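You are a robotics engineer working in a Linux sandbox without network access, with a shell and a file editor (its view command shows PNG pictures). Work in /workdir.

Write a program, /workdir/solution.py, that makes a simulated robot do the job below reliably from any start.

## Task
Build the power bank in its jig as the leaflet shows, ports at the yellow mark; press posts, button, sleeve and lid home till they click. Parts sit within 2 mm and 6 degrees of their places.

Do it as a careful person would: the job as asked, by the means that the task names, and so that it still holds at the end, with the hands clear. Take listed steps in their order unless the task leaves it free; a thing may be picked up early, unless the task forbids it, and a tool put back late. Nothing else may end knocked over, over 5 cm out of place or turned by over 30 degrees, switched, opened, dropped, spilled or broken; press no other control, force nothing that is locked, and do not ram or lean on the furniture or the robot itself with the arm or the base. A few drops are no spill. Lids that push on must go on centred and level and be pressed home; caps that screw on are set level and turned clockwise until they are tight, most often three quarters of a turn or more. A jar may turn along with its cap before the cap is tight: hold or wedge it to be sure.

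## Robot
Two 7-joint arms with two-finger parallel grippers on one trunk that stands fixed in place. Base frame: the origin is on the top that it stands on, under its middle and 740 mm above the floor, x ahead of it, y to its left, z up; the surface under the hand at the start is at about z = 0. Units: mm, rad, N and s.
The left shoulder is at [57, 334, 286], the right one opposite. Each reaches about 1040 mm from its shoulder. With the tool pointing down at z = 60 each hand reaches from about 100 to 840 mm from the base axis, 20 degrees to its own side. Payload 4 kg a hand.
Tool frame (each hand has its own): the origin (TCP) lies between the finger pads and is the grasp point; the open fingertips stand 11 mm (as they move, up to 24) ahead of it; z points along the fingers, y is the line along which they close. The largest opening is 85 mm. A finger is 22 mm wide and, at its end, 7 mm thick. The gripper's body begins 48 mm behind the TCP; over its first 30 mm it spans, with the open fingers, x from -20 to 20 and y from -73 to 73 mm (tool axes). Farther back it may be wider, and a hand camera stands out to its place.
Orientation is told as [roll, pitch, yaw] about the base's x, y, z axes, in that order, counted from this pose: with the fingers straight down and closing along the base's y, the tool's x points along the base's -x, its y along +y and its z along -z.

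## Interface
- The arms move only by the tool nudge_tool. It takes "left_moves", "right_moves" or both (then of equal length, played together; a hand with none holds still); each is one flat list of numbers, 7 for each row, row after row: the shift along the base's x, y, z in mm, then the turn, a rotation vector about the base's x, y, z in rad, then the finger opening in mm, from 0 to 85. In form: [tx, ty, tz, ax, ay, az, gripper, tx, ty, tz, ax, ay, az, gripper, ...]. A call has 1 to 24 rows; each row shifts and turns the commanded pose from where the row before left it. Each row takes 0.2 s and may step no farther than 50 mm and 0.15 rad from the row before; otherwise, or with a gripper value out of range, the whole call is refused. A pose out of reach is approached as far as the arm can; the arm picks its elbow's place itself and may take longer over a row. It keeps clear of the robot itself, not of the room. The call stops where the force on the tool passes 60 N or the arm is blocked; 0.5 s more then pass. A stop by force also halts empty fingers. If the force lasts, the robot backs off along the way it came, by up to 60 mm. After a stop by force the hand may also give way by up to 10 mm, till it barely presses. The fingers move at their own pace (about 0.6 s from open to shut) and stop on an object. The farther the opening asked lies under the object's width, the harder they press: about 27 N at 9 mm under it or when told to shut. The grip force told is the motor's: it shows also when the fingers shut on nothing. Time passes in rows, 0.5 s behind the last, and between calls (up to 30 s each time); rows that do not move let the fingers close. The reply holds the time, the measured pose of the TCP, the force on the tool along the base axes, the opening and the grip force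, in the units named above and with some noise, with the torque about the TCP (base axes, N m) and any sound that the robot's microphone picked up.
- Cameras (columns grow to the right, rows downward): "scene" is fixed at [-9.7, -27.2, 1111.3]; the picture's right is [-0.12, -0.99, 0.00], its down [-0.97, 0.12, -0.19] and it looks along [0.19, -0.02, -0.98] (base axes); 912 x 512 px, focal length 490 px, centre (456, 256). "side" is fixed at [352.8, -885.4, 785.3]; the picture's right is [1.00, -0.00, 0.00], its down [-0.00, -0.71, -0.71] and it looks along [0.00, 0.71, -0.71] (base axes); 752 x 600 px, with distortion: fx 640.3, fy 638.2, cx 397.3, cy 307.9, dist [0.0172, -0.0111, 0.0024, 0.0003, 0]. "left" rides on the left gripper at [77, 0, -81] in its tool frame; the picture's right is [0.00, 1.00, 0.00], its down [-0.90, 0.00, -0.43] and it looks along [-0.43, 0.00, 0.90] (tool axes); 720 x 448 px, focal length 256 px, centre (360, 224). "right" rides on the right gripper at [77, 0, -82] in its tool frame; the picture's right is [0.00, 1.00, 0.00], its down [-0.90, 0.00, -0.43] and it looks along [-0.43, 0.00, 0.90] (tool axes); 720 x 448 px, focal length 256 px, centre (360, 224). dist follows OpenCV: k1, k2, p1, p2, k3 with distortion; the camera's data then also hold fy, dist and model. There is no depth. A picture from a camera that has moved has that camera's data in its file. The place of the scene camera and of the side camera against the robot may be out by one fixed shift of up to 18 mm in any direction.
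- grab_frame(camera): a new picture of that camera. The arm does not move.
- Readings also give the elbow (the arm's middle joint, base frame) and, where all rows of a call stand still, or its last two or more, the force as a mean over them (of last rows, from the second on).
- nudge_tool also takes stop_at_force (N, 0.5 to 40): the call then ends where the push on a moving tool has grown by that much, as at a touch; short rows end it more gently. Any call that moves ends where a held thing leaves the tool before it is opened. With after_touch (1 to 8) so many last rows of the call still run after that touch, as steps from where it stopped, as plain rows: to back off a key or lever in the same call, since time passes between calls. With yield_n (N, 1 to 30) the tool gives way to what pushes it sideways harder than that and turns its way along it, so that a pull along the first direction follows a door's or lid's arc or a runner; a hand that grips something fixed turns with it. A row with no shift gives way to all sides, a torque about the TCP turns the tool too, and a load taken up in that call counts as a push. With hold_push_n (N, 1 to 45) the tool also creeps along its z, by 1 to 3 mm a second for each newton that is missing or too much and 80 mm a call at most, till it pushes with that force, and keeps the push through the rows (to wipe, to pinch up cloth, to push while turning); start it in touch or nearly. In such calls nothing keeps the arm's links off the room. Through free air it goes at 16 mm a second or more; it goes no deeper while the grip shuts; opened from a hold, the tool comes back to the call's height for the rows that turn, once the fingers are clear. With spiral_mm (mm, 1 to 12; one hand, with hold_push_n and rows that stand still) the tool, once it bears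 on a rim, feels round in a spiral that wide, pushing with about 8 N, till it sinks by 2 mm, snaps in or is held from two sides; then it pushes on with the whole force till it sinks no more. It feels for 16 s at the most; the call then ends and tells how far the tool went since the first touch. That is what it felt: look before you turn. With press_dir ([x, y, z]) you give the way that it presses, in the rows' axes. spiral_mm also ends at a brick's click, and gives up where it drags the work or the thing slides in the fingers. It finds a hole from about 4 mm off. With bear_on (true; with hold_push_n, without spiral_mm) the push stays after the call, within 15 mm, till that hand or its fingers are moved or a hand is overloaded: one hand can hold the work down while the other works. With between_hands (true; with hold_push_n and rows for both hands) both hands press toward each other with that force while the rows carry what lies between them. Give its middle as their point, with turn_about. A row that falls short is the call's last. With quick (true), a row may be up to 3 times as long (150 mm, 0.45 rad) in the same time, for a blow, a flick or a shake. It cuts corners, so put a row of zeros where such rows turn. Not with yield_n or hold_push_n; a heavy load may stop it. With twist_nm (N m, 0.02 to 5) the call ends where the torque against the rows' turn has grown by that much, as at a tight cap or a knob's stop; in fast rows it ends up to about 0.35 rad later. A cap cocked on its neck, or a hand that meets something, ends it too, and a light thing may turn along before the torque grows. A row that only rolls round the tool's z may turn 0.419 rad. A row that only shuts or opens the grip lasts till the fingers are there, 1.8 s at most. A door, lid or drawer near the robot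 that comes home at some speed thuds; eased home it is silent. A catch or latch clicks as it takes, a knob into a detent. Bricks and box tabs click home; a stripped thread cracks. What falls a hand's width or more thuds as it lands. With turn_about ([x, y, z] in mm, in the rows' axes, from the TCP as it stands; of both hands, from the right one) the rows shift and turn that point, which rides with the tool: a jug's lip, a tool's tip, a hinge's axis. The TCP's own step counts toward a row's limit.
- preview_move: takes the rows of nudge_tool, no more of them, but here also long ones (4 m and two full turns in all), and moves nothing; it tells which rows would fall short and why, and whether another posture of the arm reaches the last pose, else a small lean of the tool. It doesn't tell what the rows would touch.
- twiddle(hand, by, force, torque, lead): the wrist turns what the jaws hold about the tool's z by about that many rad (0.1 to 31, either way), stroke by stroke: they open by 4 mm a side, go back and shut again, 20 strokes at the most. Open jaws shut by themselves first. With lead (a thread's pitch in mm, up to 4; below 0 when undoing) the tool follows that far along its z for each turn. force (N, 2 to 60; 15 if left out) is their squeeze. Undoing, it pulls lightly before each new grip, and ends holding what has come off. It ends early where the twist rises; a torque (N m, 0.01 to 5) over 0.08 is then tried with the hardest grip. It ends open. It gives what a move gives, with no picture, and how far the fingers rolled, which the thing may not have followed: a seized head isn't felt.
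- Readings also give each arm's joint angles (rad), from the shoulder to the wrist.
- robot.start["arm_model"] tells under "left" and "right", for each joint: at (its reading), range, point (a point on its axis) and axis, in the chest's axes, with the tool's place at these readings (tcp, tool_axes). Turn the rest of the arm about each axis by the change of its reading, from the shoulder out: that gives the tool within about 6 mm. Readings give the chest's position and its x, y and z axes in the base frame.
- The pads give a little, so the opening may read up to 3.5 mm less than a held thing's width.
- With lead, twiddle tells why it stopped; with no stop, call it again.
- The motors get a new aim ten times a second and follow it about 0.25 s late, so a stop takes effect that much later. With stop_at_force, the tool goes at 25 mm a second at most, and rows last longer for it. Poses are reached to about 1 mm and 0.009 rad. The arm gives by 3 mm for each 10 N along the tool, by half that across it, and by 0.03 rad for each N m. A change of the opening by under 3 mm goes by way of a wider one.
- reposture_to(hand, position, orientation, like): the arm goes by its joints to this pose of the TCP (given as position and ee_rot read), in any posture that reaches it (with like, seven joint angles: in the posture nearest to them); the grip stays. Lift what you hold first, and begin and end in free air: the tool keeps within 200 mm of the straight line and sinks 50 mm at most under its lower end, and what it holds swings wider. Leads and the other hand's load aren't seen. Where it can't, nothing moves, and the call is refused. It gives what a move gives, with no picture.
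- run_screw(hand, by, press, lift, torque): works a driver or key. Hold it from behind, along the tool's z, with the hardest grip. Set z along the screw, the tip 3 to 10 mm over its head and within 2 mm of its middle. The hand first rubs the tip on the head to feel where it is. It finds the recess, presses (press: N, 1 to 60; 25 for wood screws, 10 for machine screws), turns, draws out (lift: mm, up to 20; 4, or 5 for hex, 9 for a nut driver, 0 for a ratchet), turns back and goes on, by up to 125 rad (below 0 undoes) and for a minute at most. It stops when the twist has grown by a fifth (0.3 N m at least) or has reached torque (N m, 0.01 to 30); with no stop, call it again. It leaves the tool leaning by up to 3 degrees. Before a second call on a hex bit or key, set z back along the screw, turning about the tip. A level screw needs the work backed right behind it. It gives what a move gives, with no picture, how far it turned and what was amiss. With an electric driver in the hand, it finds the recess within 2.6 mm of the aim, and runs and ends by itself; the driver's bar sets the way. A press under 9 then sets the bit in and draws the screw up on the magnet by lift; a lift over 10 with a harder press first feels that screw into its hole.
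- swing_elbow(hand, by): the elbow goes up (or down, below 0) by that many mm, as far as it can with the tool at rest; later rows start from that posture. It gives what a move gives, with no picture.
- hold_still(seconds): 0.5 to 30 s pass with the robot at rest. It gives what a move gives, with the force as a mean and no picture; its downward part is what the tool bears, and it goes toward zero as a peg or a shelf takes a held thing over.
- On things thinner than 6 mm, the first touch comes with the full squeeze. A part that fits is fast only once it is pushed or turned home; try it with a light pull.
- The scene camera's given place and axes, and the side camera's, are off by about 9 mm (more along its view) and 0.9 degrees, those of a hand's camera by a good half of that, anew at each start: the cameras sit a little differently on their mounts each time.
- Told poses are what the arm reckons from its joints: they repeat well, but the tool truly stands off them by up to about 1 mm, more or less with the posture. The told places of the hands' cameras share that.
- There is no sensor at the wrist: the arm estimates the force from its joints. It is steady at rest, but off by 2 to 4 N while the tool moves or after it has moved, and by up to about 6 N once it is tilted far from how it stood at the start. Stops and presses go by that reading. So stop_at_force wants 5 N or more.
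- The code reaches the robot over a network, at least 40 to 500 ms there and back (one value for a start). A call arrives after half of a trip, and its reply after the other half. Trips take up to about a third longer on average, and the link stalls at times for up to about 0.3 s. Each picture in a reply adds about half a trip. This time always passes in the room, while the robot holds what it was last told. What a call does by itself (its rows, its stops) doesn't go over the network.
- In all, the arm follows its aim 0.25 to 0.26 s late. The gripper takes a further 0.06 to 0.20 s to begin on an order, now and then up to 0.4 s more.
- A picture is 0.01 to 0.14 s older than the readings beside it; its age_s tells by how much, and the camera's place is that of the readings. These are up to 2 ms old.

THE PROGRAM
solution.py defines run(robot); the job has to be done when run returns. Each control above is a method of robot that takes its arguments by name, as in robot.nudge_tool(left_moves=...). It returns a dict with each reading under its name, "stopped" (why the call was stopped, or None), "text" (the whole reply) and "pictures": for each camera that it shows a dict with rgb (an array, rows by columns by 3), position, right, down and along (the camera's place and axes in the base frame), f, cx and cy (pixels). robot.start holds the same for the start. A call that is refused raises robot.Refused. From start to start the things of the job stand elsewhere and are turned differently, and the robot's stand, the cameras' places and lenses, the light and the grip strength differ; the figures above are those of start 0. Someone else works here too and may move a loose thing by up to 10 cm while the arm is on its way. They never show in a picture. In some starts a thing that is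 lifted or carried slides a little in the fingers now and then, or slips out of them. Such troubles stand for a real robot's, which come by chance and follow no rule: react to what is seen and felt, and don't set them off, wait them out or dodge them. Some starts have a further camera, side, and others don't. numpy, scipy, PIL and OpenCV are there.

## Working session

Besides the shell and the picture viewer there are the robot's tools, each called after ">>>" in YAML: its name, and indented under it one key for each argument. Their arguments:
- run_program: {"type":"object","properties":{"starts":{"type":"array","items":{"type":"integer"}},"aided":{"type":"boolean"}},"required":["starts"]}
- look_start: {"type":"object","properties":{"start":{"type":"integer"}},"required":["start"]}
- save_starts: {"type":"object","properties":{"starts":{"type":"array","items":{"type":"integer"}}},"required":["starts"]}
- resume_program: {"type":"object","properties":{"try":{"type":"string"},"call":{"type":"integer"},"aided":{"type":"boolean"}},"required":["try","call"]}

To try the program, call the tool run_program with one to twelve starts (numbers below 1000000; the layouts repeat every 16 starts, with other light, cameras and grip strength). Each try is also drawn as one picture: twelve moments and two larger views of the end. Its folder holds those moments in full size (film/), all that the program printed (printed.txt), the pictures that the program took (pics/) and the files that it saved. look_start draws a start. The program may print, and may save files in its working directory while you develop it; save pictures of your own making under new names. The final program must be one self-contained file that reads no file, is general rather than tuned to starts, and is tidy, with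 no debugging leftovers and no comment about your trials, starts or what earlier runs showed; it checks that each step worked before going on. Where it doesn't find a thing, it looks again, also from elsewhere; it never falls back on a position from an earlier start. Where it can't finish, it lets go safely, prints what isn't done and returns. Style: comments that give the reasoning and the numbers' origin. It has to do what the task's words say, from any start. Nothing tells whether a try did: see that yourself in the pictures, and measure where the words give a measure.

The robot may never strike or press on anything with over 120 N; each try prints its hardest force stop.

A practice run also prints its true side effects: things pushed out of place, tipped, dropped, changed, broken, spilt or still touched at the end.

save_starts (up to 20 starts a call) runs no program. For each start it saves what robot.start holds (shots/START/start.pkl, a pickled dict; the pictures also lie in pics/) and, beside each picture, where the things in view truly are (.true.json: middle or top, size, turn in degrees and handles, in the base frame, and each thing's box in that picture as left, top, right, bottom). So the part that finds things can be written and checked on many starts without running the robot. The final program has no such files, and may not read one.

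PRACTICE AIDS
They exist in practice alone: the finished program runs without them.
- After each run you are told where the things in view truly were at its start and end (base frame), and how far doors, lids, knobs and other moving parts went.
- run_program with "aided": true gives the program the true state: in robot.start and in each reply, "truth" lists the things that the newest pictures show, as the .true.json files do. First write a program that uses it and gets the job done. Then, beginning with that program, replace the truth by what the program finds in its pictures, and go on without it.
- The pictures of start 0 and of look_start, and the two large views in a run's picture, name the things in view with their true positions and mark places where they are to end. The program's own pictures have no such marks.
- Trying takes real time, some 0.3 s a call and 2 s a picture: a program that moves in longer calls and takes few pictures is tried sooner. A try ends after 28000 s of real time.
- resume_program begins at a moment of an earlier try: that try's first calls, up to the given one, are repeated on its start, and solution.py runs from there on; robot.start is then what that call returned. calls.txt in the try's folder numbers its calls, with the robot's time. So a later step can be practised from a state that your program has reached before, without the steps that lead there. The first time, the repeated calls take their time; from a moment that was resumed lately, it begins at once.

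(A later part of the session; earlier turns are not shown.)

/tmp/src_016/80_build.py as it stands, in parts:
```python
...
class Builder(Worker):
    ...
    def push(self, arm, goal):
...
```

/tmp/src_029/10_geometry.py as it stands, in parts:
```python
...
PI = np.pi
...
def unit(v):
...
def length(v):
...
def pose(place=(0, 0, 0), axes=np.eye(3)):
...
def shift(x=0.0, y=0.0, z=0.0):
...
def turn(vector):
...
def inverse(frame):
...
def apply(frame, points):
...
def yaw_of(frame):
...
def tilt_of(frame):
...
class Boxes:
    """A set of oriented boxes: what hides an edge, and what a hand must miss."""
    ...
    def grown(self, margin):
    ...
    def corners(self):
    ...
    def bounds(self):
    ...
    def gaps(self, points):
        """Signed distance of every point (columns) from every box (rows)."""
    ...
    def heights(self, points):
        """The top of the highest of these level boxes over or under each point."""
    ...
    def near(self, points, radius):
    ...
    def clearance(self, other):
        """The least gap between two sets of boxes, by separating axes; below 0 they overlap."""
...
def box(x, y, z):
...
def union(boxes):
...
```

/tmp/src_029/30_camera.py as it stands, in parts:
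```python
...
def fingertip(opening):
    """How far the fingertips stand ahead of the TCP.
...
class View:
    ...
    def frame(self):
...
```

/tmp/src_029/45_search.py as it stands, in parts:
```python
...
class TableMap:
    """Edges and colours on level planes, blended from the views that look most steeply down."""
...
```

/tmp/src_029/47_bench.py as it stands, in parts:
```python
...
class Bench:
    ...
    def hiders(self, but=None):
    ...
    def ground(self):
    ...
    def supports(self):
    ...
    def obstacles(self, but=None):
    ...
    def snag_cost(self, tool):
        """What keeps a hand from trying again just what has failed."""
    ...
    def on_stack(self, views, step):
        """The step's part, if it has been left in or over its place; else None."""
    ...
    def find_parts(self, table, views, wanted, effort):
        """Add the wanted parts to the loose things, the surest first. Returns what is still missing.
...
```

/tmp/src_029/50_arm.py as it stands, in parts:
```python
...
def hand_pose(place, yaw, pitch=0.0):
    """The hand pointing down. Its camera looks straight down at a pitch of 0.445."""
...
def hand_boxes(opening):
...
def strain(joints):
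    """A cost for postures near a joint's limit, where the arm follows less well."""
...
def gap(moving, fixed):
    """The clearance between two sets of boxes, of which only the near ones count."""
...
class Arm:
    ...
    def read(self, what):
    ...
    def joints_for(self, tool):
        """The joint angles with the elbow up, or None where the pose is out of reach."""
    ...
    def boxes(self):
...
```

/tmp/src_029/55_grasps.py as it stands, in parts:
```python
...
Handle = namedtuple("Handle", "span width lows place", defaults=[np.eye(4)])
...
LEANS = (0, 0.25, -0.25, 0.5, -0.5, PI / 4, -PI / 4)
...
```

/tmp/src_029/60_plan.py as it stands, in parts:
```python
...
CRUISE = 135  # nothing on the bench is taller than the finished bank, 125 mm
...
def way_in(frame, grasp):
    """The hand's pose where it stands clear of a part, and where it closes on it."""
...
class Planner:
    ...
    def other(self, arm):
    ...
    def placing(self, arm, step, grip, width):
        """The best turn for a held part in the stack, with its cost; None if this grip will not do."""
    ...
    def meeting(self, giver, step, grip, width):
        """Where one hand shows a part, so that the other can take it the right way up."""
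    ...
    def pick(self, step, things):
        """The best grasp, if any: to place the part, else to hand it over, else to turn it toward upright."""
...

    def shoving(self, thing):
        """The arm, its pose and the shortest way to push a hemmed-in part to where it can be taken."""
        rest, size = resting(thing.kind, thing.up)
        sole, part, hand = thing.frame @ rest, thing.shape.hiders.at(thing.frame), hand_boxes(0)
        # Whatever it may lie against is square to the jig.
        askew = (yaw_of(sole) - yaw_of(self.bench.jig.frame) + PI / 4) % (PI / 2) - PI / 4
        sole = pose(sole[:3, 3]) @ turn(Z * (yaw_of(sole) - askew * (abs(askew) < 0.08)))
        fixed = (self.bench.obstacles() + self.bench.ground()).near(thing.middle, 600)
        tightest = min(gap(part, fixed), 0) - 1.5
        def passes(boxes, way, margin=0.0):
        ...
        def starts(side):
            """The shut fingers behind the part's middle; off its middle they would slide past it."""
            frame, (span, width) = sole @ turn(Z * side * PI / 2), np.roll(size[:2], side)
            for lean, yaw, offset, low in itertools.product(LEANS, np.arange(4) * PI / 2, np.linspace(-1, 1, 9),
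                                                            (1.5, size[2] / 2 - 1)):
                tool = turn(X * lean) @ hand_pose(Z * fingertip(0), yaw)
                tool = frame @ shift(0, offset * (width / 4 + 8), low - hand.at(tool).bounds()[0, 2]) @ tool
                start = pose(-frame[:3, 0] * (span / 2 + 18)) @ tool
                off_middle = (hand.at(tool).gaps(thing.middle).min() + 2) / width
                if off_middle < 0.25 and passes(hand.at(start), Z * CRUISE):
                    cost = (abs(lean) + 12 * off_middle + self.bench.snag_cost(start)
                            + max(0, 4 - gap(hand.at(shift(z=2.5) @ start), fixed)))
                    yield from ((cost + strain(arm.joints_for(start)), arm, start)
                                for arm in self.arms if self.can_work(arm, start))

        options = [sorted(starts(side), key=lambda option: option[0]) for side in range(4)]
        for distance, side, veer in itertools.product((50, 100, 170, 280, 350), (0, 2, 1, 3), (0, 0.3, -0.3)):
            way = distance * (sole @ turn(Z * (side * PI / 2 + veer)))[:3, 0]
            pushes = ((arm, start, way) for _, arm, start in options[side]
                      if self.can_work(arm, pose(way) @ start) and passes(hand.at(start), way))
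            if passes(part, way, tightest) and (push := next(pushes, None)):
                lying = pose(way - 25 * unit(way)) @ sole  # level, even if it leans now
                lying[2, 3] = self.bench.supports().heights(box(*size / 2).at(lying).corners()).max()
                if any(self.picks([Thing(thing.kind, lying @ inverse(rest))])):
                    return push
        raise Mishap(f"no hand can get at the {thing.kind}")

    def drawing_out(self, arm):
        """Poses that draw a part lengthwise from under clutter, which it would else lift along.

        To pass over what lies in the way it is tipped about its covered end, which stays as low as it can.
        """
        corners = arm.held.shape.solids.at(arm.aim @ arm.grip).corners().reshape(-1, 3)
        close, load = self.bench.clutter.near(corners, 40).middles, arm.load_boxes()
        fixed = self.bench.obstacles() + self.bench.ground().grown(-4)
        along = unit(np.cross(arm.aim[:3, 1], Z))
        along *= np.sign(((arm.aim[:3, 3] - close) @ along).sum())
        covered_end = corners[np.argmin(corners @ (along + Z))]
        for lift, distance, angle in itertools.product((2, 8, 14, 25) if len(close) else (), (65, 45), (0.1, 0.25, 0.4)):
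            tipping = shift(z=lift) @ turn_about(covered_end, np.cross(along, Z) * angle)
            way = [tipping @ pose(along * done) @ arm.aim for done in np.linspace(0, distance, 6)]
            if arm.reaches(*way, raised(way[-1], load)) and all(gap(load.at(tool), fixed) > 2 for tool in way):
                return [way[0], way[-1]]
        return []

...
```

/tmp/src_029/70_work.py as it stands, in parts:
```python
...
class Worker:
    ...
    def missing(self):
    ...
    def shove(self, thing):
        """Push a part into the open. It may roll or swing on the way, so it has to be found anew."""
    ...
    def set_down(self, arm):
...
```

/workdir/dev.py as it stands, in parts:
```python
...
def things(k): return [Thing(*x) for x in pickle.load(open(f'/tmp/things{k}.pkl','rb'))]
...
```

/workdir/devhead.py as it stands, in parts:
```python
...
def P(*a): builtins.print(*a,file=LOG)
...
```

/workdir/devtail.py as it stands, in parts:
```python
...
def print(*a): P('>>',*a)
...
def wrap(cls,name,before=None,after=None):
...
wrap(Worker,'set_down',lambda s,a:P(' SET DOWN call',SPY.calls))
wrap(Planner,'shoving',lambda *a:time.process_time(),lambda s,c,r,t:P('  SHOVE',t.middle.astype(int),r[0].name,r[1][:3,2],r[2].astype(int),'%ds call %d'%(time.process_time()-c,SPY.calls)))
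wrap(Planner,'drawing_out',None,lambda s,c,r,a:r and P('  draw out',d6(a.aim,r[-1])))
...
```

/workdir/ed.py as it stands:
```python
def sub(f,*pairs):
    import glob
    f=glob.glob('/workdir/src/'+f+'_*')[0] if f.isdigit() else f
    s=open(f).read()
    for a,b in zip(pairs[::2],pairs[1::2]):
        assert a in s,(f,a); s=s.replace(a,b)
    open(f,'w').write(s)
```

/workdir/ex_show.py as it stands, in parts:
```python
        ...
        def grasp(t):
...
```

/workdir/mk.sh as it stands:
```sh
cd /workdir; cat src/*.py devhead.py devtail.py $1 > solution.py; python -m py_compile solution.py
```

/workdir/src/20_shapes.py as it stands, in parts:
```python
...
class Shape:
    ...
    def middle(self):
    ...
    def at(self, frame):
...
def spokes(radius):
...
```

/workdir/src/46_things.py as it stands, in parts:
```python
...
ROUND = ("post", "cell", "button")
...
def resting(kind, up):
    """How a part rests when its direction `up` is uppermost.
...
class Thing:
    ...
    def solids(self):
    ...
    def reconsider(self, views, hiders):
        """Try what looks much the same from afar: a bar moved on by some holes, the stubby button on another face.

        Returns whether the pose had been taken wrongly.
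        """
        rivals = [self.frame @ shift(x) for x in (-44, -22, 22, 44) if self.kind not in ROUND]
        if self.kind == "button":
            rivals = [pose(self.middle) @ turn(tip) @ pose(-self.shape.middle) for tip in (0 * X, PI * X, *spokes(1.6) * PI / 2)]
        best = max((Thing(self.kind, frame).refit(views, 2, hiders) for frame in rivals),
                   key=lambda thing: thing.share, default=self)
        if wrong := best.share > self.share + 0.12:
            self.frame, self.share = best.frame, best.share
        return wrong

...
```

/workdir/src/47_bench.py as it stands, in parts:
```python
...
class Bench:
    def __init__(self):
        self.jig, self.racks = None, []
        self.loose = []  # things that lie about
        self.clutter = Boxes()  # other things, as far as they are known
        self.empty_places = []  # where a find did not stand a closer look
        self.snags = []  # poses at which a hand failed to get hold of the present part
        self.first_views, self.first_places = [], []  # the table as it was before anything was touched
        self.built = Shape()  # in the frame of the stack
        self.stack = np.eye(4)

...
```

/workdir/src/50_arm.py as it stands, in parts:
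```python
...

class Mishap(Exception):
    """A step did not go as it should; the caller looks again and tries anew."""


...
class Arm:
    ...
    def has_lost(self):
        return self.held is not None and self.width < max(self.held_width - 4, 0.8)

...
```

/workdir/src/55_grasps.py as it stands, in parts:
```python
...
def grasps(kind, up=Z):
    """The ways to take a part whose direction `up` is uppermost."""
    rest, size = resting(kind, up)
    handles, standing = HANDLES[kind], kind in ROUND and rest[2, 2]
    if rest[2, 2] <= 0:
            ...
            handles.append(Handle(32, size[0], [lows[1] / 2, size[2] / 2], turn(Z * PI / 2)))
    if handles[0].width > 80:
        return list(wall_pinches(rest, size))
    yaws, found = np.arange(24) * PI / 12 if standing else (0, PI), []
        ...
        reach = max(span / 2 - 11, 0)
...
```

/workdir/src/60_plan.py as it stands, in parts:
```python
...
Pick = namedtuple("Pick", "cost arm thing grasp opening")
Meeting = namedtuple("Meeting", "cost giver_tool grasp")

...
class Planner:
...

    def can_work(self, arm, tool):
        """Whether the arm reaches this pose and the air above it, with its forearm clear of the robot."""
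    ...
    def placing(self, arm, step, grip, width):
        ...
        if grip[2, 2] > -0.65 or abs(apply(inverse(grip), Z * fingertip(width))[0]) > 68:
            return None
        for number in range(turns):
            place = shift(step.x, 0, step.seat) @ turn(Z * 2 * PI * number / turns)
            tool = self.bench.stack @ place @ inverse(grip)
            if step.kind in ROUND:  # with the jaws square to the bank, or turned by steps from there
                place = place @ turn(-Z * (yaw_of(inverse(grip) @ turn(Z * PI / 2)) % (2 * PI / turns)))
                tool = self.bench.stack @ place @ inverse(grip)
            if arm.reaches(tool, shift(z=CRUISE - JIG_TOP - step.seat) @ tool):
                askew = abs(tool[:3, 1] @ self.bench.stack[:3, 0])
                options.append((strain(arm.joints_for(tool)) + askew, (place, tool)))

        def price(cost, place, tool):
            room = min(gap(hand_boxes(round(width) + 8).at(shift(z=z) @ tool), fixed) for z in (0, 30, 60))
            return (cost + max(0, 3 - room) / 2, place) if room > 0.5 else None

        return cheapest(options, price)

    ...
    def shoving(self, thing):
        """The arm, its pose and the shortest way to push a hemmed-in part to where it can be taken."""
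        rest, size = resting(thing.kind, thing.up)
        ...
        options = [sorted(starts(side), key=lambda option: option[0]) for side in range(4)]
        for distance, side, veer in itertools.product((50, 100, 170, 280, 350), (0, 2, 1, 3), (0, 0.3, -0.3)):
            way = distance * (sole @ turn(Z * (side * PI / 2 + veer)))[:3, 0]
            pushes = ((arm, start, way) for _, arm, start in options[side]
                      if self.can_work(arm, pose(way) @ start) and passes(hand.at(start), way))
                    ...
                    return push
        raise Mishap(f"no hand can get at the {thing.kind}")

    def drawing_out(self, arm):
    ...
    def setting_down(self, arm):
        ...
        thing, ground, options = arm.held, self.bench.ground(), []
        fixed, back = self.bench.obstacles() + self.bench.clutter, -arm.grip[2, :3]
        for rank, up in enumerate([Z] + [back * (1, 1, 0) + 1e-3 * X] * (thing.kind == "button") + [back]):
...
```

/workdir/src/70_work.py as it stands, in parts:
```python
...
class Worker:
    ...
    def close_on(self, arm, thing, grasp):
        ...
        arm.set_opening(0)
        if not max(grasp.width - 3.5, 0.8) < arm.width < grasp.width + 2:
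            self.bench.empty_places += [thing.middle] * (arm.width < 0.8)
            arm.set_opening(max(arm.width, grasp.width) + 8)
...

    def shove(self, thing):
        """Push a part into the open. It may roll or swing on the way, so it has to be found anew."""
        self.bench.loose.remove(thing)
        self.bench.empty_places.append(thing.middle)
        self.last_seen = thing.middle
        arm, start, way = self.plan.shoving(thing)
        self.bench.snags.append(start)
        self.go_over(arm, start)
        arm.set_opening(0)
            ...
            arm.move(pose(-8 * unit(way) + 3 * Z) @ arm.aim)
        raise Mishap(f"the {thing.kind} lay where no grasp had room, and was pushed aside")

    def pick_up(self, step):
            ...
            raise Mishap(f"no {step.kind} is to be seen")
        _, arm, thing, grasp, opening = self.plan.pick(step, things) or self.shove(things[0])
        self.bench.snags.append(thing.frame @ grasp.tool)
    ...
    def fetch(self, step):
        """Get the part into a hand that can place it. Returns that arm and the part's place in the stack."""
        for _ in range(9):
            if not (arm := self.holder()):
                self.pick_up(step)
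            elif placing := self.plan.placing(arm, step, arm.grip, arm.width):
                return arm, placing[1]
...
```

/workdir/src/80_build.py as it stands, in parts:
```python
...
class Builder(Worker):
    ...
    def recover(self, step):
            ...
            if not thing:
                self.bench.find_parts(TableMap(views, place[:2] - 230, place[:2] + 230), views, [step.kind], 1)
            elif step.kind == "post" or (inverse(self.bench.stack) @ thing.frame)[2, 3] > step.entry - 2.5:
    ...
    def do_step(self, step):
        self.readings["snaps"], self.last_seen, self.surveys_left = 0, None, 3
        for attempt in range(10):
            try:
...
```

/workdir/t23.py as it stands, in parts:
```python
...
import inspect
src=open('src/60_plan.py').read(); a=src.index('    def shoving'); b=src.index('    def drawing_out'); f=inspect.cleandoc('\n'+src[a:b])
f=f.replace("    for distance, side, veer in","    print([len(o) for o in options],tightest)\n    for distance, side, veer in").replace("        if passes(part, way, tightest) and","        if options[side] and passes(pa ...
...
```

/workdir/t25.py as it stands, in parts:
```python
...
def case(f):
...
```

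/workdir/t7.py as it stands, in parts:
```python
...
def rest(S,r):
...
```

```bash
cd /workdir && python - <<'E'
from ed import sub
sub('46','''        rivals = [self.frame @ shift(x) for x in (-44, -22, 22, 44) if self.kind not in ROUND]
        if self.kind == "button":
            rivals = [pose(self.middle) @ turn(tip) @ pose(-self.shape.middle) for tip in (0 * X, PI * X, *spokes(1.6) * PI / 2)]
''','''        rivals, lead = [self.frame @ shift(x) for x in (-44, -22, 22, 44) if self.kind not in ROUND], 0.12
        if self.kind == "button":  # its underside differs only by a small hole
            tips, lead = (0 * X, PI * X, *spokes(1.6) * PI / 2), 0.06
            rivals = [pose(self.middle) @ turn(tip) @ pose(-self.shape.middle) for tip in tips]
''','self.share + 0.12:','self.share + lead:')
sub('55','''    if handles[0].width > 80:
''','''        if kind == "board" and rest[1, 2]:  # it rests on one edge and its sockets; the other edge stands free
            handles = [Handle(112, 1.4, [16.5], shift(y=apply(inverse(rest), 0.7 * Z)[1]))]
    if handles[0].width > 80:
''')
sub('50','''

class Mishap(Exception):''','''SHUT = 0.4  # mm; empty jaws read 0, and the thinnest hold is 1.4


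class Mishap(Exception):''','max(self.held_width - 4, 0.8)','max(self.held_width - 4, SHUT)')
sub('60','''    def can_work(self''','''    def without(self, things):
        """A planner for the bench as it would be with these things gone."""
        bench = copy.copy(self.bench)
        bench.loose = [thing for thing in bench.loose if thing not in things]
        return Planner(bench, self.arms)

    def can_work(self''',
'''to where it can be taken."""''','''to where it can be taken; or None."""''',
'(50, 100, 170, 280, 350)','(50, 100, 170, 280, 380)',
'''        raise Mishap(f"no hand can get at the {thing.kind}")
''','''        return None

    def clearing(self, thing):
        """A grasp of the loose part that is most in the way of taking or pushing this one, and the room to keep free."""
        alone = self.without(self.bench.loose)
        if pick := min(alone.picks([thing]), key=lambda pick: pick.cost, default=None):
            needed = union(hand_boxes(round(pick.opening)).at(tool) for tool in way_in(thing.frame, pick.grasp))
        elif push := alone.shoving(thing):
            moving = hand_boxes(0).at(push.start) + thing.solids.grown(15)
            needed = union(moving.at(pose(place)) for place in np.linspace(0, push.way, 12))
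        else:
            return None, Boxes()
        depths = {other: other.solids.clearance(needed) for other in self.bench.loose if other is not thing}
        picks = self.picks([other for other in depths if depths[other] < 5])
        return min(picks, key=lambda pick: pick.cost + depths[pick.thing], default=None), needed
''',
'pushes = ((arm, start, way) for','pushes = (Push(arm, start, way) for',
'''Meeting = namedtuple''','''Push = namedtuple("Push", "arm start way")
Meeting = namedtuple''',
'''"""The arm, its pose and the shortest way to push a hemmed-in part to''','''"""The shortest push that brings a hemmed-in part to''',
'fixed, back = self.bench.obstacles() + self.bench.clutter, -arm','fixed, back = self.bench.obstacles() + self.bench.clutter + self.bench.kept_free, -arm')
sub('47','''        self.first_views, self''','''        self.kept_free = Boxes()  # room that is being cleared for a hand
        self.first_views, self''')
sub('70','''    def shove(self, thing):
        """Push a part into the open. It may roll or swing on the way, so it has to be found anew."""
        self.bench.loose.remove(thing)
        self.bench.empty_places.append(thing.middle)
        self.last_seen = thing.middle
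        arm, start, way = self.plan.shoving(thing)
        self.bench.snags.append(start)
''','''    def shove(self, arm, start, way):
        self.bench.snags.append(start)
''','''        raise Mishap(f"the {thing.kind} lay where no grasp had room, and was pushed aside")
''','''
    def make_room(self, thing):
        """Push a hemmed-in part into the open; failing that, return a grasp of what is in the way."""
        if not (push := self.plan.without([thing]).shoving(thing)):
            pick, self.bench.kept_free = self.plan.clearing(thing)
            if pick:
                return pick
        # Pushed, it may roll or swing; and if nothing will do, it may be mistaken. So it has to be found anew.
        self.bench.loose.remove(thing)
        self.bench.empty_places.append(thing.middle)
        self.last_seen = thing.middle
        if push:
            self.shove(*push)
        raise Mishap(f"the {thing.kind} lay where no grasp had room")
''','self.shove(things[0])','self.make_room(things[0])',
'max(grasp.width - 3.5, 0.8)','max(grasp.width - 3.5, SHUT)','arm.width < 0.8','arm.width < SHUT',
'''            elif placing := self''','''            elif arm.held.kind != step.kind:
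                self.set_down(arm)
            elif placing := self''','for _ in range(9):','for _ in range(12):')
sub('80','views, [step.kind], 1)','views, self.missing(), 1)','''        self.readings["snaps"], self.last_seen, self.surveys_left = 0, None, 3
''','''        self.readings["snaps"], self.last_seen, self.surveys_left, self.bench.kept_free = 0, None, 3, Boxes()
''')
sub('devtail.py',"lambda s,c,r,t:P('  SHOVE'","lambda s,c,r,t:r and P('  SHOVE'")
open('devtail.py','a').write("wrap(Planner,'clearing',lambda *a:time.process_time(),lambda s,c,r,t:P('  CLEAR',r[0] and (r[0].thing.kind,r[0].thing.middle.astype(int)),'%ds call %d'%(time.process_time()-c,SPY.calls)))\n")
E
cat > t31.py <<'E'
from t25 import *
# what would be planned for each dropped part?
for f in sorted(sum((glob.glob('/tmp/cases/'+a+'*') for a in sys.argv[1:]),[])):
    V,B,st,T,PL=case(f)
    if not T: continue
    place=np.mean([v.eye for v in V],0); th=B.on_stack(V,st); out=[]
    if th: B.loose.append(th); out.append('STACK')
    elif not B.find_parts(TableMap(V,place[:2]-230,place[:2]+230),V,[st.kind],1): th=B.loose[-1]
    t=min(T,key=lambda t:length(th.middle-t['centre'])) if th else T[0]; e=th and (length(th.middle-t['centre']),np.degrees(tilt_of(th.frame))); t0=time.time()
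    for _ in range(4 if th else 0):
        if p:=PL.pick(st,[th]):
            g=inverse(p.grasp.tool); out.append('pick c%d w%d %s'%(p.cost,p.grasp.width,'direct' if PL.placing(p.arm,st,g,p.grasp.width) else 'handover' if PL.meeting(p.arm,st,g,p.grasp.width) else 'turn')); break
        if s:=PL.without([th]).shoving(th): out.append('SHOVE %s'%s.way.astype(int)); break
        p,room=PL.clearing(th)
        if not p: out.append('STUCK'); break
        out.append('CLEAR %s %s'%(p.thing.kind,p.thing.middle.astype(int))); B.loose.remove(p.thing)
    print(f[11:-4],st.kind,np.array(t['centre']).astype(int),'t%d'%t['tilt'],'NONE' if not th else 'd%.0f t%d q%.2f %s'%(*e,th.share,'BAD' if e[0]>6 or abs(e[1]-t['tilt'])>15 else ''),'; '.join(out),'%ds'%(time.time()-t0),flush=True)
E
python t31.py 029_start88_051 029_start86_095 > /tmp/o1 2>&1 & python t31.py 029_start95_153 029_start80_214 029_start83 > /tmp/o2 2>&1; wait; cat /tmp/o1 /tmp/o2
```

```text
029_start88_051 post [538 -49   4] t90 d1 t90 q0.80  CLEAR sleeve [ 489 -221   51]; SHOVE [   0 -279    0] 18s
029_start80_214 board [ 391 -106   14] t130 d1 t128 q0.46  pick c6 w1 handover 1s
029_start83_070 cell [ 479 -224   42] t0 d1 t0 q0.76  pick c2 w18 direct 0s
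029_start83_085 cell [ 502 -364   42] t0 d1 t0 q0.78  pick c2 w18 direct 0s
029_start83_114 cell [249  41  16] t99 NONE  0s
029_start83_207 cell [249  41  16] t99 NONE  0s
029_start83_213 cell [249  41  16] t99 NONE  0s
029_start83_222 cell [249  41  16] t99 NONE  0s
```

```bash
cd /workdir && ls /tmp/cases | grep -E "029_start(86|95)"; (timeout 1500 python t31.py 029 026 027 028 > /tmp/o1 2>&1 & timeout 1500 python t31.py 020 021 022 023 024 025 > /tmp/o2 2>&1; wait; cat /tmp/o1 /tmp/o2; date)
```

```text
029_start86_055.pkl
029_start86_073.pkl
029_start86_081.pkl
029_start86_093.pkl
029_start86_098.pkl
029_start86_103.pkl
029_start86_108.pkl
029_start86_113.pkl
029_start95_052.pkl
029_start95_069.pkl
029_start95_107.pkl
029_start95_122.pkl
029_start95_129.pkl
029_start95_136.pkl
029_start95_152.pkl
029_start95_157.pkl
029_start95_162.pkl
029_start95_167.pkl
029_start95_172.pkl
Still running in the background as job /tmp/bash_jobs.1000/d3c057fd22d0 (pid 9549).
```

```bash
sleep 200; cat /tmp/o1 /tmp/o2 | sed 's/_start/_/; s/  */ /g'
```

```text
029_80_038 post [ 368 -157 26] t70 d0 t70 q0.58 pick c10 w8 handover 5s
029_80_057 post [379 -50 24] t74 d1 t74 q0.68 pick c2 w7 handover 1s
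029_80_086 deep spacer [393 -52 18] t180 d0 t0 q0.77 BAD pick c7 w24 direct 1s
029_80_117 cell [ 392 -340 42] t0 d1 t0 q0.77 pick c1 w18 direct 0s
029_80_139 cell [258 -59 17] t90 d2 t89 q0.69 pick c3 w18 handover 12s
029_80_164 cell [365 46 17] t90 d3 t89 q0.65 pick c3 w18 handover 18s
029_80_177 cell [362 214 17] t90 d1 t89 q0.73 pick c3 w18 handover 1s
029_80_214 board [ 391 -106 14] t130 d1 t128 q0.46 pick c6 w1 handover 2s
029_80_221 board [ 386 -106 14] t130 d1 t128 q0.50 pick c4 w1 handover 1s
029_80_228 board [ 383 -106 14] t130 d1 t128 q0.51 pick c4 w1 handover 1s
029_80_235 board [ 383 -106 14] t130 d1 t128 q0.51 pick c4 w1 handover 1s
029_80_242 board [ 381 -105 14] t130 d1 t131 q0.50 pick c7 w1 handover 1s
029_82_029 foot [327 76 30] t2 d1 t2 q0.74 pick c5 w29 direct 1s
029_82_039 foot [334 50 30] t10 d1 t7 q0.80 STACK; pick c8 w29 direct 0s
029_82_047 foot [302 30 27] t178 d1 t178 q0.77 pick c5 w29 turn 7s
029_82_096 deep spacer [ 363 -110 20] t90 d0 t90 q0.75 pick c4 w20 handover 6s
029_82_103 deep spacer [ 363 -110 20] t90 d0 t89 q0.74 pick c4 w20 handover 6s
029_82_122 cell [344 -76 25] t75 NONE 0s
029_82_144 cell [295 340 22] t80 d1 t81 q0.66 pick c5 w18 handover 12s
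029_82_159 cell [332 43 87] t16 d2 t12 q0.70 STACK; pick c2 w18 direct 1s
029_82_164 cell [332 42 87] t16 d2 t12 q0.71 STACK; pick c2 w18 direct 2s
029_82_210 plus rail [330 50 106] t0 d0 t0 q0.79 STACK; pick c2 w24 direct 1s
029_82_218 board [177 -79 6] t0 d1 t2 q0.54 pick c2 w6 direct 0s
029_82_235 button [224 111 13] t0 d1 t0 q0.81 pick c2 w10 direct 2s
029_82_250 sleeve [442 -33 52] t0 d0 t0 q0.77 pick c2 w29 direct 0s
029_83_070 cell [ 479 -224 42] t0 d1 t0 q0.76 pick c2 w18 direct 0s
029_83_085 cell [ 502 -364 42] t0 d1 t0 q0.78 pick c2 w18 direct 0s
029_83_114 cell [249 41 16] t99 NONE 0s
029_83_207 cell [249 41 16] t99 NONE 0s
029_83_213 cell [249 41 16] t99 NONE 0s
029_83_222 cell [249 41 16] t99 NONE 0s
029_85_029 foot [427 8 20] t132 d1 t130 q0.67 SHOVE [ 0 -49 0] 5s
029_85_034 foot [432 -35 17] t157 d3 t6 q0.68 BAD pick c8 w29 handover 3s
029_85_041 foot [432 -35 17] t157 d4 t7 q0.72 BAD pick c8 w29 handover 3s
029_85_048 foot [432 -35 17] t157 d5 t12 q0.66 BAD pick c4 w29 direct 1s
029_85_084 post [ 365 -142 12] t90 d1 t89 q0.72 pick c4 w7 handover 5s
029_85_091 post [ 365 -142 12] t90 d1 t89 q0.70 pick c3 w8 handover 3s
029_85_098 post [ 361 -138 12] t90 d1 t89 q0.78 pick c3 w8 handover 3s
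029_85_105 post [ 361 -138 12] t90 d1 t89 q0.67 pick c3 w8 handover 3s
029_85_133 minus rail [441 78 16] t33 d0 t28 q0.84 SHOVE [-9 49 0] 4s
029_85_138 minus rail [439 86 10] t0 d1 t0 q0.82 pick c10 w24 handover 6s
029_85_159 deep spacer [379 5 123] t0 d1 t0 q0.74 STACK; pick c1 w24 turn 10s
029_85_249 button [310 32 13] t180 d1 t0 q0.84 BAD pick c2 w10 direct 3s
029_85_256 button [283 83 13] t180 d1 t0 q0.77 BAD pick c2 w10 direct 2s
029_86_055 foot [308 101 20] t7 d0 t6 q0.78 pick c3 w29 direct 0s
029_86_073 post [539 128 4] t90 d1 t89 q0.63 STUCK 3s
029_86_081 post [ 487 -183 53] t0 d1 t0 q0.76 pick c2 w8 direct 0s
029_88_028 foot [169 191 5] t0 d1 t0 q0.68 pick c4 w29 direct 0s
029_88_051 post [538 -49 4] t90 d1 t90 q0.80 CLEAR sleeve [ 489 -221 51]; SHOVE [ 0 -279 0] 24s
029_88_056 post [538 -49 4] t90 d2 t89 q0.75 SHOVE [ 0 279 0] 8s
029_88_061 post [538 -49 4] t90 d2 t89 q0.74 CLEAR sleeve [ 489 -221 51]; CLEAR lid [ 514 -423 9]; CLEAR cell [ 424 -153 41]; CLEAR cell [ 401 -231 41] 43s
029_88_066 post [538 -49 4] t90 d2 t89 q0.76 SHOVE [ 0 279 0] 8s
029_88_071 post [538 -49 4] t90 d2 t90 q0.72 CLEAR sleeve [ 489 -221 51]; CLEAR lid [ 514 -423 9]; CLEAR cell [ 424 -153 41]; CLEAR cell [ 401 -231 41] 38s
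029_89_038 post [461 260 53] t0 d1 t0 q0.71 pick c2 w8 direct 0s
029_89_060 minus rail [377 174 18] t5 d1 t5 q0.81 pick c3 w24 direct 1s
029_89_077 deep spacer [504 -1 18] t180 d3 t0 q0.65 BAD pick c2 w24 direct 0s
029_89_100 cell [ 403 -502 11] t86 d1 t85 q0.66 pick c3 w18 handover 12s
029_89_158 shallow spacer [178 207 6] t0 d2 t0 q0.71 pick c4 w24 direct 0s
029_89_174 plus rail [381 1 106] t0 d2 t0 q0.81 STACK; pick c2 w24 direct 1s
029_89_182 board [295 -7 14] t0 d2 t0 q0.53 pick c3 w6 direct 0s
029_89_199 button [436 -51 13] t0 d1 t0 q0.84 pick c2 w10 direct 3s
029_89_214 sleeve [ 461 -124 52] t0 d1 t0 q0.77 pick c2 w29 direct 0s
029_95_052 minus rail [357 222 17] t0 d1 t0 q0.84 pick c3 w24 direct 0s
029_95_069 deep spacer [427 190 18] t0 d1 t0 q0.82 pick c2 w24 direct 0s
029_95_107 cell [367 125 17] t90 d1 t89 q0.68 pick c8 w18 direct 9s
029_95_122 cell [331 -42 25] t105 d1 t73 q0.58 BAD CLEAR sleeve [241 -72 47]; pick c12 w18 handover 20s
029_95_129 cell [331 -42 25] t105 NONE 0s
029_95_136 cell [331 -42 25] t105 NONE 0s
020_52_032 foot [380 0 27] t0 d0 t0 q0.74 STACK; pick c3 w29 direct 0s
020_52_050 post [539 -18 4] t90 d1 t89 q0.72 SHOVE [ 0 -279 0] 7s
020_58_048 post [ 396 -180 20] t100 d0 t79 q0.64 BAD pick c2 w8 handover 1s
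020_58_079 minus rail [ 329 -100 34] t0 d0 t0 q0.85 STACK; pick c3 w24 direct 2s
020_58_087 deep spacer [409 14 20] t90 d1 t90 q0.77 pick c4 w20 handover 11s
020_58_095 deep spacer [388 77 20] t90 d0 t89 q0.79 pick c4 w20 handover 11s
020_58_130 cell [355 -77 56] t0 d1 t0 q0.88 pick c5 w18 direct 2s
020_58_147 cell [ 364 -111 56] t0 d1 t0 q0.84 pick c3 w18 direct 2s
020_58_175 shallow spacer [596 201 6] t0 d1 t0 q0.81 pick c2 w24 direct 0s
020_58_188 shallow spacer [ 330 -100 97] t0 d1 t0 q0.82 STACK; pick c1 w24 direct 1s
020_58_222 sleeve [ 239 -100 23] t90 d1 t89 q0.71 SHOVE [ 0 99 0] 8s
020_59_033 foot [280 50 27] t0 d0 t0 q0.82 STACK; pick c4 w29 direct 1s
020_59_059 minus rail [280 49 34] t0 d1 t0 q0.84 STACK; pick c3 w24 direct 1s
020_59_070 deep spacer [280 50 47] t0 d1 t0 q0.78 STACK; pick c2 w24 direct 1s
020_59_122 shallow spacer [315 53 28] t0 d1 t0 q0.78 SHOVE [ 0 49 0] 8s
020_60_066 deep spacer [330 51 47] t0 d1 t0 q0.78 STACK; pick c2 w24 direct 1s
020_60_097 cell [404 39 17] t90 d1 t89 q0.75 pick c4 w18 handover 14s
020_60_134 shallow spacer [330 51 97] t0 d1 t0 q0.82 STACK; pick c2 w24 direct 1s
020_60_159 button [420 -41 13] t0 d1 t0 q0.82 pick c2 w10 direct 2s
020_60_177 sleeve [330 50 72] t0 d1 t0 q0.73 STACK; pick c2 w29 direct 0s
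020_61_044 post [380 74 70] t0 d1 t0 q0.84 STACK; pick c2 w8 direct 0s
020_61_062 post [382 -68 70] t7 d1 t7 q0.74 STACK; pick c3 w8 direct 0s
020_62_076 deep spacer [295 51 32] t0 d0 t0 q0.82 pick c16 w24 turn 3s
020_62_094 cell [266 157 17] t90 d2 t89 q0.75 pick c4 w18 handover 2s
020_62_110 cell [295 84 56] t0 d1 t0 q0.81 pick c3 w18 direct 2s
020_62_142 cell [331 18 70] t0 d1 t1 q0.85 STACK; pick c2 w18 direct 2s
022_52_000 post [539 -18 4] t90 d1 t89 q0.70 SHOVE [ 0 -279 0] 8s
022_52_012 post [543 -29 4] t90 NONE 0s
023_52_000 post [539 -18 4] t90 d1 t89 q0.69 SHOVE [ 0 -279 0] 8s
023_52_005 post [ 538 -292 4] t90 d0 t89 q0.75 pick c12 w8 handover 1s
025_64_029 foot [298 9 27] t3 d1 t2 q0.83 pick c5 w29 direct 0s
025_64_046 post [380 -90 53] t0 d1 t0 q0.76 pick c2 w8 direct 0s
025_64_061 post [ 390 -114 21] t102 d1 t77 q0.72 BAD pick c2 w8 handover 2s
025_64_080 post [452 174 12] t90 d1 t89 q0.74 pick c2 w7 handover 2s
025_65_044 foot [380 -1 27] t0 d1 t0 q0.85 STACK; pick c3 w29 direct 1s
025_65_052 post [418 317 20] t79 d1 t81 q0.65 pick c10 w8 turn 2s
025_65_068 post [418 317 20] t79 d4 t89 q0.65 pick c7 w7 handover 0s
025_65_074 post [418 317 20] t79 d1 t80 q0.73 pick c8 w8 turn 3s
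025_65_089 post [368 320 12] t90 d0 t88 q0.64 pick c5 w7 handover 0s
025_65_118 deep spacer [422 222 18] t0 d1 t0 q0.84 pick c2 w24 direct 0s
025_65_126 deep spacer [436 104 20] t90 d1 t90 q0.73 pick c5 w20 handover 14s
025_65_192 shallow spacer [435 249 14] t0 d1 t0 q0.81 pick c2 w24 direct 0s
025_65_219 board [469 -34 14] t0 d1 t0 q0.68 pick c2 w6 direct 0s
025_65_236 button [218 97 5] t0 d1 t0 q0.83 pick c2 w10 direct 1s
025_65_251 sleeve [ 460 -121 30] t99 d1 t81 q0.65 BAD pick c3 w2 handover 1s
025_69_029 foot [195 15 5] t0 d1 t0 q0.80 pick c2 w29 direct 0s
025_69_053 post [ 465 -352 53] t0 d1 t0 q0.71 pick c2 w8 direct 0s
025_69_077 deep spacer [292 48 18] t180 d1 t0 q0.87 BAD pick c2 w24 direct 0s
025_69_104 cell [514 79 17] t90 d1 t89 q0.71 pick c5 w18 handover 22s
025_70_055 foot [314 87 67] t41 d1 t41 q0.73 pick c3 w29 direct 0s
025_70_092 post [ 413 -119 21] t102 d2 t78 q0.69 BAD pick c11 w7 handover 10s
025_72_053 minus rail [427 99 18] t136 d0 t136 q0.77 SHOVE [ 11 -48 0] 7s
025_72_058 minus rail [427 99 18] t136 d0 t135 q0.75 SHOVE [ 11 -48 0] 5s
025_72_063 minus rail [427 99 18] t136 d1 t144 q0.64 SHOVE [-11 48 0] 5s
025_72_068 minus rail [427 99 18] t136 d0 t135 q0.75 SHOVE [ 11 -48 0] 5s
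025_72_073 minus rail [427 99 18] t136 d0 t135 q0.75 SHOVE [ 11 -48 0] 5s
025_73_029 foot [444 20 22] t120 NONE 0s
025_73_060 foot [444 20 22] t120 d273 t8 q0.57 BAD CLEAR sleeve [ 488 -221 51]; SHOVE [49 0 0] 9s
025_73_065 foot [444 20 22] t120 NONE 0s
025_73_070 foot [444 20 22] t120 d273 t14 q0.49 BAD CLEAR sleeve [ 488 -221 51]; SHOVE [49 0 0] 8s
025_73_077 foot [444 20 22] t120 NONE 0s
025_74_052 minus rail [376 -28 24] t165 d1 t165 q0.93 pick c5 w23 handover 13s
025_74_059 minus rail [ 405 -106 10] t180 d1 t179 q0.94 pick c4 w23 handover 10s
025_74_080 deep spacer [373 123 18] t0 d1 t0 q0.81 pick c2 w24 direct 0s
025_74_125 cell [ 168 -116 9] t90 d1 t89 q0.69 pick c4 w18 handover 10s
025_74_151 cell [388 155 17] t90 d1 t88 q0.66 pick c3 w17 handover 12s
025_74_169 shallow spacer [522 169 11] t4 d1 t3 q0.70 pick c3 w24 direct 0s
025_74_177 shallow spacer [419 -16 14] t0 d1 t0 q0.87 pick c2 w24 direct 0s
025_74_203 board [ 378 -145 21] t44 d1 t43 q0.57 pick c7 w57 direct 0s
025_74_220 button [283 -30 13] t90 d1 t84 q0.76 STUCK 5s
025_74_225 button [282 13 13] t90 d2 t0 q0.75 BAD pick c2 w10 direct 2s
025_74_237 button [ 333 -140 115] t90 d0 t88 q0.63 pick c9 w10 turn 12s
025_74_249 button [ 337 -243 13] t90 d1 t89 q0.83 pick c8 w9 turn 8s
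025_74_256 button [ 338 -245 13] t90 d1 t88 q0.79 pick c8 w10 turn 10s
025_79_029 foot [380 0 27] t0 d1 t0 q0.81 STACK; pick c4 w29 direct 0s
025_79_051 minus rail [372 197 17] t0 d1 t0 q0.89 pick c3 w24 direct 1s
025_79_078 cell [ 574 -375 17] t75 NONE 0s
025_79_093 cell [354 239 17] t90 d0 t88 q0.69 pick c4 w18 handover 17s
025_79_108 cell [ 396 -253 30] t116 d2 t63 q0.65 BAD pick c4 w18 handover 6s
025_79_113 cell [ 396 -253 30] t116 NONE 0s
025_79_181 cell [ 203 -143 9] t90 d1 t89 q0.64 pick c5 w18 turn 6s
025_79_207 cell [286 37 17] t90 d1 t89 q0.67 pick c5 w18 handover 13s
025_79_226 shallow spacer [489 222 14] t0 d0 t0 q0.83 pick c2 w24 direct 0s
025_79_253 board [ 399 -232 18] t4 d1 t4 q0.59 pick c2 w6 direct 0s
025_79_260 board [ 453 -178 14] t0 d1 t0 q0.63 pick c2 w6 direct 0s
025_79_277 button [518 147 13] t0 d0 t0 q0.84 pick c2 w10 direct 1s
```

```bash
cd /workdir && python - <<'E'
from ed import sub
s=open('src/60_plan.py').read(); a=s.index('    def clearing'); b=s.index('    def drawing_out')
s=s[:a]+'''    def clearing(self, thing):
        """The way to take or push a part that the fewest others block: a grasp of one of them, and the room needed."""
        alone, rooms = self.without(self.bench.loose), []
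        for pick in sorted(alone.picks([thing]), key=lambda pick: pick.cost):
            rooms.append(union(hand_boxes(round(pick.opening)).at(tool) for tool in way_in(thing.frame, pick.grasp)))
        for push in alone.pushes(thing):
            moving = hand_boxes(0).at(push.start) + thing.solids.grown(12)
            rooms.append(union(moving.at(pose(place)) for place in np.linspace(0, push.way, 12)))
        options = [([other for other in self.bench.loose if other is not thing and gap(other.solids, room) < 2], room)
                   for room in rooms]
        for blockers, room in sorted(options, key=lambda option: len(option[0]) or np.inf)[:20]:
            if pick := min(self.picks(blockers), key=lambda pick: pick.cost, default=None):
                return pick, room
        return None, Boxes()

'''+s[b:]
open('src/60_plan.py','w').write(s)
sub('60','def shoving(self, thing):','def pushes(self, thing):','"""The shortest push that brings a hemmed-in part to where it can be taken; or None."""','"""The pushes that bring a hemmed-in part to where it can be taken, the shortest first."""',
'''                    return push
        return None
''','''                    yield push
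''','''            for lean, yaw, offset, low in itertools.product(LEANS, np.arange(4) * PI / 2, np.linspace(-1, 1, 9),
                                                            (1.5, size[2] / 2 - 1)):''','''            for lean, yaw, offset, low in itertools.product((*LEANS, 0.12, -0.12), np.arange(4) * PI / 2,
                                                            np.linspace(-1, 1, 13), (1.5, size[2] / 2 - 1)):''',
'''            pushes = (Push(arm, start, way) for _, arm, start in options[side]
                      if self''','''            free = (Push(arm, start, way) for _, arm, start in options[side]
                    if self''','next(pushes, None)','next(free, None)')
sub('70','self.plan.without([thing]).shoving(thing))','next(self.plan.without([thing]).pushes(thing), None))')
sub('t31.py','PL.without([th]).shoving(th)','next(PL.without([th]).pushes(th),None)',"'SHOVE %s'%s.way.astype(int)","'SHOVE %s %s %s'%(s.way.astype(int),s.start[:3,1],s.start[:3,2])")
s=open('devtail.py').read().split('\n'); s=[l if "'shoving'" not in l else "wrap(Worker,'shove',lambda s,a,st,w:P('  SHOVE',a.name,st[:3,3].astype(int),st[:3,1],st[:3,2],w.astype(int),'call',SPY.calls))" for l in s]; open('devtail.py','w').write('\n'.join(s))
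E
python t31.py 029_start88_05 029_start88_061 > /tmp/o1 2>&1 & python t31.py 029_start86_073 025_start74_220 029_start95_122 > /tmp/o2 2>&1; wait; cat /tmp/o1 /tmp/o2; tail -3 /tmp/bash_jobs.1000/d3c057fd22d0/stdout
```

```text
029_start88_051 post [538 -49   4] t90 d1 t90 q0.80  CLEAR sleeve [ 489 -221   51]; SHOVE [   0 -279    0] [ 0.97 -0.    0.25] [ 0.25 -0.   -0.97] 44s
029_start88_056 post [538 -49   4] t90 d2 t89 q0.75  SHOVE [  0 279   0] [ 1. -0.  0.] [-0. -0. -1.] 7s
029_start88_061 post [538 -49   4] t90 d2 t89 q0.74  STUCK 4s
029_start95_152 cell [328 -74  17] t90 NONE  0s
025_start74_220 button [283 -30  13] t90 d1 t84 q0.76  STUCK 21s
029_start86_073 post [539 128   4] t90 d1 t89 q0.63  STUCK 8s
029_start95_122 cell [331 -42  25] t105 d1 t73 q0.58 BAD SHOVE [  0 -49   0] [-0.31 -0.95 -0.  ] [ 0.11 -0.04 -0.99] 4s
025_start74_220 button [283 -30  13] t90 d1 t84 q0.76  STUCK 21s
029_start86_073 post [539 128   4] t90 d1 t89 q0.63  STUCK 8s
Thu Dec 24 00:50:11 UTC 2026
```

```bash
cd /workdir && cat > t32.py <<'E'
from t25 import *
import inspect
src=open('src/60_plan.py').read(); a=src.index('    def pushes'); b=src.index('    def clearing'); f=inspect.cleandoc('\n'+src[a:b])
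f=f.replace("    for distance, side, veer in","    print([len(o) for o in options],tightest,askew,sole[:3,3])\n    for distance, side, veer in").replace("        if passes(part, way, tightest) and","        if options[side] and veer==0: print(distance,side,way.astype(int),passes(part, way, tightest),sum(self.can_work(arm, pose(way) @ start) for _,arm,start in options[side]),sum(passes(hand.at(start), way) for _,arm,start in options[side]))\n        if passes(part, way, tightest) and")
exec(f)
for c in sys.argv[1:]:
    V,B,st,T,PL=case(f'/tmp/cases/{c}.pkl'); place=np.mean([v.eye for v in V],0); B.find_parts(TableMap(V,place[:2]-230,place[:2]+230),V,[st.kind],1); th=B.loose[-1]
    print(c,apply(inverse(B.jig.frame),th.middle),th.frame[:3,2]); print([p.way.astype(int) for p in pushes(PL.without(B.loose),th)])
E
python t32.py 029_start86_073 029_start88_061 025_start74_220
```

```text
029_start86_073 [-127.69  158.33  -17.18] [0.2  0.98 0.  ]
[0, 0, 0, 0] -4.9143040317991336 -0.20366744667188774 [538.53 127.92   0.82]
[]
029_start88_061 [ 48.95 158.22 -20.26] [ 0.01 -1.    0.  ]
[0, 0, 0, 0] -2.564613173694738 0.008709918627509916 [538.25 -48.14  -2.25]
[]
025_start74_220 [-70.23 -46.64  -9.47] [0.59 0.8  0.09]
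[215, 0, 0, 308] -1.9685912761890272 -0.6307082826014647 [282.98 -29.39   7.55]
50 0 [29 40  0] False 212 0
50 3 [ 40 -29   0] False 308 0
100 0 [58 80  0] False 195 0
100 3 [ 80 -58   0] False 308 0
170 0 [100 137   0] False 113 0
170 3 [ 137 -100    0] False 286 0
280 0 [165 226   0] False 188 0
280 3 [ 226 -165    0] False 222 0
380 0 [224 306   0] False 94 0
380 3 [ 306 -224    0] False 91 0
[]
```

```bash
cd /workdir && python - <<'E'
s=open('src/60_plan.py').read(); a=s.index('    def pushes'); b=s.index('    def clearing')
s=s[:a]+'''    def pushes(self, thing):
        """The pushes that bring a hemmed-in part to where it can be taken, the shortest first."""
        (rest, size), supports = resting(thing.kind, thing.up), self.bench.supports()
        sole, part, hand = thing.frame @ rest, thing.shape.hiders.at(thing.frame), hand_boxes(0)
        fixed = (self.bench.obstacles() + self.bench.ground()).near(thing.middle, 600)
        tightest = min(gap(part, fixed), 0) - 1.5
        # Whatever it may lie against is square to the jig.
        square = PI / 4 - (yaw_of(sole) - yaw_of(self.bench.jig.frame) + PI / 4) % (PI / 2)
        veers = dict.fromkeys((square * (abs(square) < 0.25), 0.3, -0.3, square))

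        def passes(boxes, way, margin=0.0):
            return all(gap(boxes.at(pose(place)), fixed) > margin for place in np.linspace(0, way, int(length(way) / 15)))

        def starts(side, veer):
            """The shut fingers behind the middle of one side; off its middle they would slide past it."""
            face, (span, width) = sole @ turn(Z * side * PI / 2), np.roll(size[:2], side)
            spot = apply(face, (-span / 2, 0, size[2] / 2))
            frame = shift(*spot[:2]) @ turn(Z * (yaw_of(face) + veer))
            for lean, yaw, offset, low in itertools.product((*LEANS, 0.12, -0.12), np.arange(4) * PI / 2,
                                                            np.linspace(-1, 1, 13), (1.5 - size[2] / 2, -1, 1)):
                tool = turn(X * lean) @ hand_pose(Z * fingertip(0), yaw)
                tool = frame @ shift(0, offset * (width / 4 + 8), spot[2] + low - hand.at(tool).bounds()[0, 2]) @ tool
                start, off_middle = pose(-18 * frame[:3, 0]) @ tool, (hand.at(tool).gaps(spot).min() + 1) / width
                if off_middle < 0.3 and passes(hand.at(start), Z * CRUISE):
                    cost = (abs(lean) + 12 * off_middle + self.bench.snag_cost(start)
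                            + max(0, 4 - gap(hand.at(shift(z=2.5) @ start), fixed)))
                    yield from ((cost + strain(arm.joints_for(start)), arm, start)
                                for arm in self.arms if self.can_work(arm, start))

        options = {}
        for distance, side, veer in itertools.product((50, 100, 170, 280, 380), (0, 2, 1, 3), veers):
            way = distance * turn(Z * (yaw_of(sole) + side * PI / 2 + veer))[:3, 0]
            if not passes(part, way, tightest):
                continue
            if (side, veer) not in options:
                options[side, veer] = sorted(starts(side, veer), key=lambda option: option[0])
            free = (Push(arm, start, way) for _, arm, start in options[side, veer]
                    if self.can_work(arm, pose(way) @ start) and passes(hand.at(start), way))
            lying = pose(sole[:3, 3] + way - 25 * unit(way)) @ turn(Z * yaw_of(sole))  # level, even if it leans now
            lying[2, 3] = supports.heights(box(*size / 2).grown(-3).at(lying).corners()).max()
            if (push := next(free, None)) and any(self.picks([Thing(thing.kind, lying @ inverse(rest))])):
                yield push

'''+s[b:]
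open('src/60_plan.py','w').write(s)
E
python t31.py 029_start88_05 029_start88_06 029_start88_07 020_start52_050 > /tmp/o1 2>&1 & python t31.py 029_start86_073 025_start74_220 029_start95_122 029_start85_029 029_start85_133 020_start58_222 020_start59_122 025_start72_053 > /tmp/o2 2>&1; wait; cat /tmp/o1 /tmp/o2
```

```text
020_start52_050 post [539 -18   4] t90 d1 t89 q0.72  SHOVE [  0 279   0] [ 0.99 -0.    0.12] [ 0.12 -0.   -0.99] 10s
029_start88_051 post [538 -49   4] t90 d1 t90 q0.80  SHOVE [  0 279   0] [ 1. -0.  0.] [-0. -0. -1.] 7s
029_start88_056 post [538 -49   4] t90 d2 t89 q0.75  SHOVE [  0 279   0] [ 1. -0.  0.] [-0. -0. -1.] 14s
029_start88_061 post [538 -49   4] t90 d2 t89 q0.74  CLEAR sleeve [ 489 -221   51]; SHOVE [   0 -279    0] [ 0.97 -0.    0.25] [ 0.25 -0.   -0.97] 31s
029_start88_066 post [538 -49   4] t90 d2 t89 q0.76  SHOVE [  0 279   0] [ 1. -0.  0.] [-0. -0. -1.] 22s
029_start88_071 post [538 -49   4] t90 d2 t90 q0.72  CLEAR sleeve [ 489 -221   51]; SHOVE [   0 -279    0] [ 0.99 -0.    0.12] [ 0.12 -0.   -0.99] 35s
020_start58_222 sleeve [ 239 -100   23] t90 d1 t89 q0.71  SHOVE [ 0 99  0] [-1.  0.  0.] [ 0.  0. -1.] 28s
020_start59_122 shallow spacer [315  53  28] t0 d1 t0 q0.78  SHOVE [ 0 49  0] [ 0.88 -0.   -0.48] [-0.48  0.   -0.88] 10s
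025_start72_053 minus rail [427  99  18] t136 d0 t136 q0.77  SHOVE [ 0 49  0] [-0. -1. -0.] [ 0.12 -0.   -0.99] 8s
025_start74_220 button [283 -30  13] t90 d1 t84 q0.76  SHOVE [ 0 99  0] [-0.97 -0.   -0.25] [ 0.25  0.   -0.97] 12s
029_start85_029 foot [427   8  20] t132 d1 t130 q0.67  SHOVE [  0 -49   0] [-1.  0.  0.] [ 0.  0. -1.] 3s
029_start85_133 minus rail [441  78  16] t33 d0 t28 q0.84  SHOVE [  0 -49   0] [-1.  0.  0.] [ 0.  0. -1.] 7s
029_start86_073 post [539 128   4] t90 d1 t89 q0.63  CLEAR shallow spacer [547 321  11]; SHOVE [ 0 99  0] [-1. -0.  0.] [-0.  0. -1.] 29s
029_start95_122 cell [331 -42  25] t105 d1 t73 q0.58 BAD SHOVE [  0 -49   0] [-0.02 -1.    0.  ] [-0.  0. -1.] 8s
```

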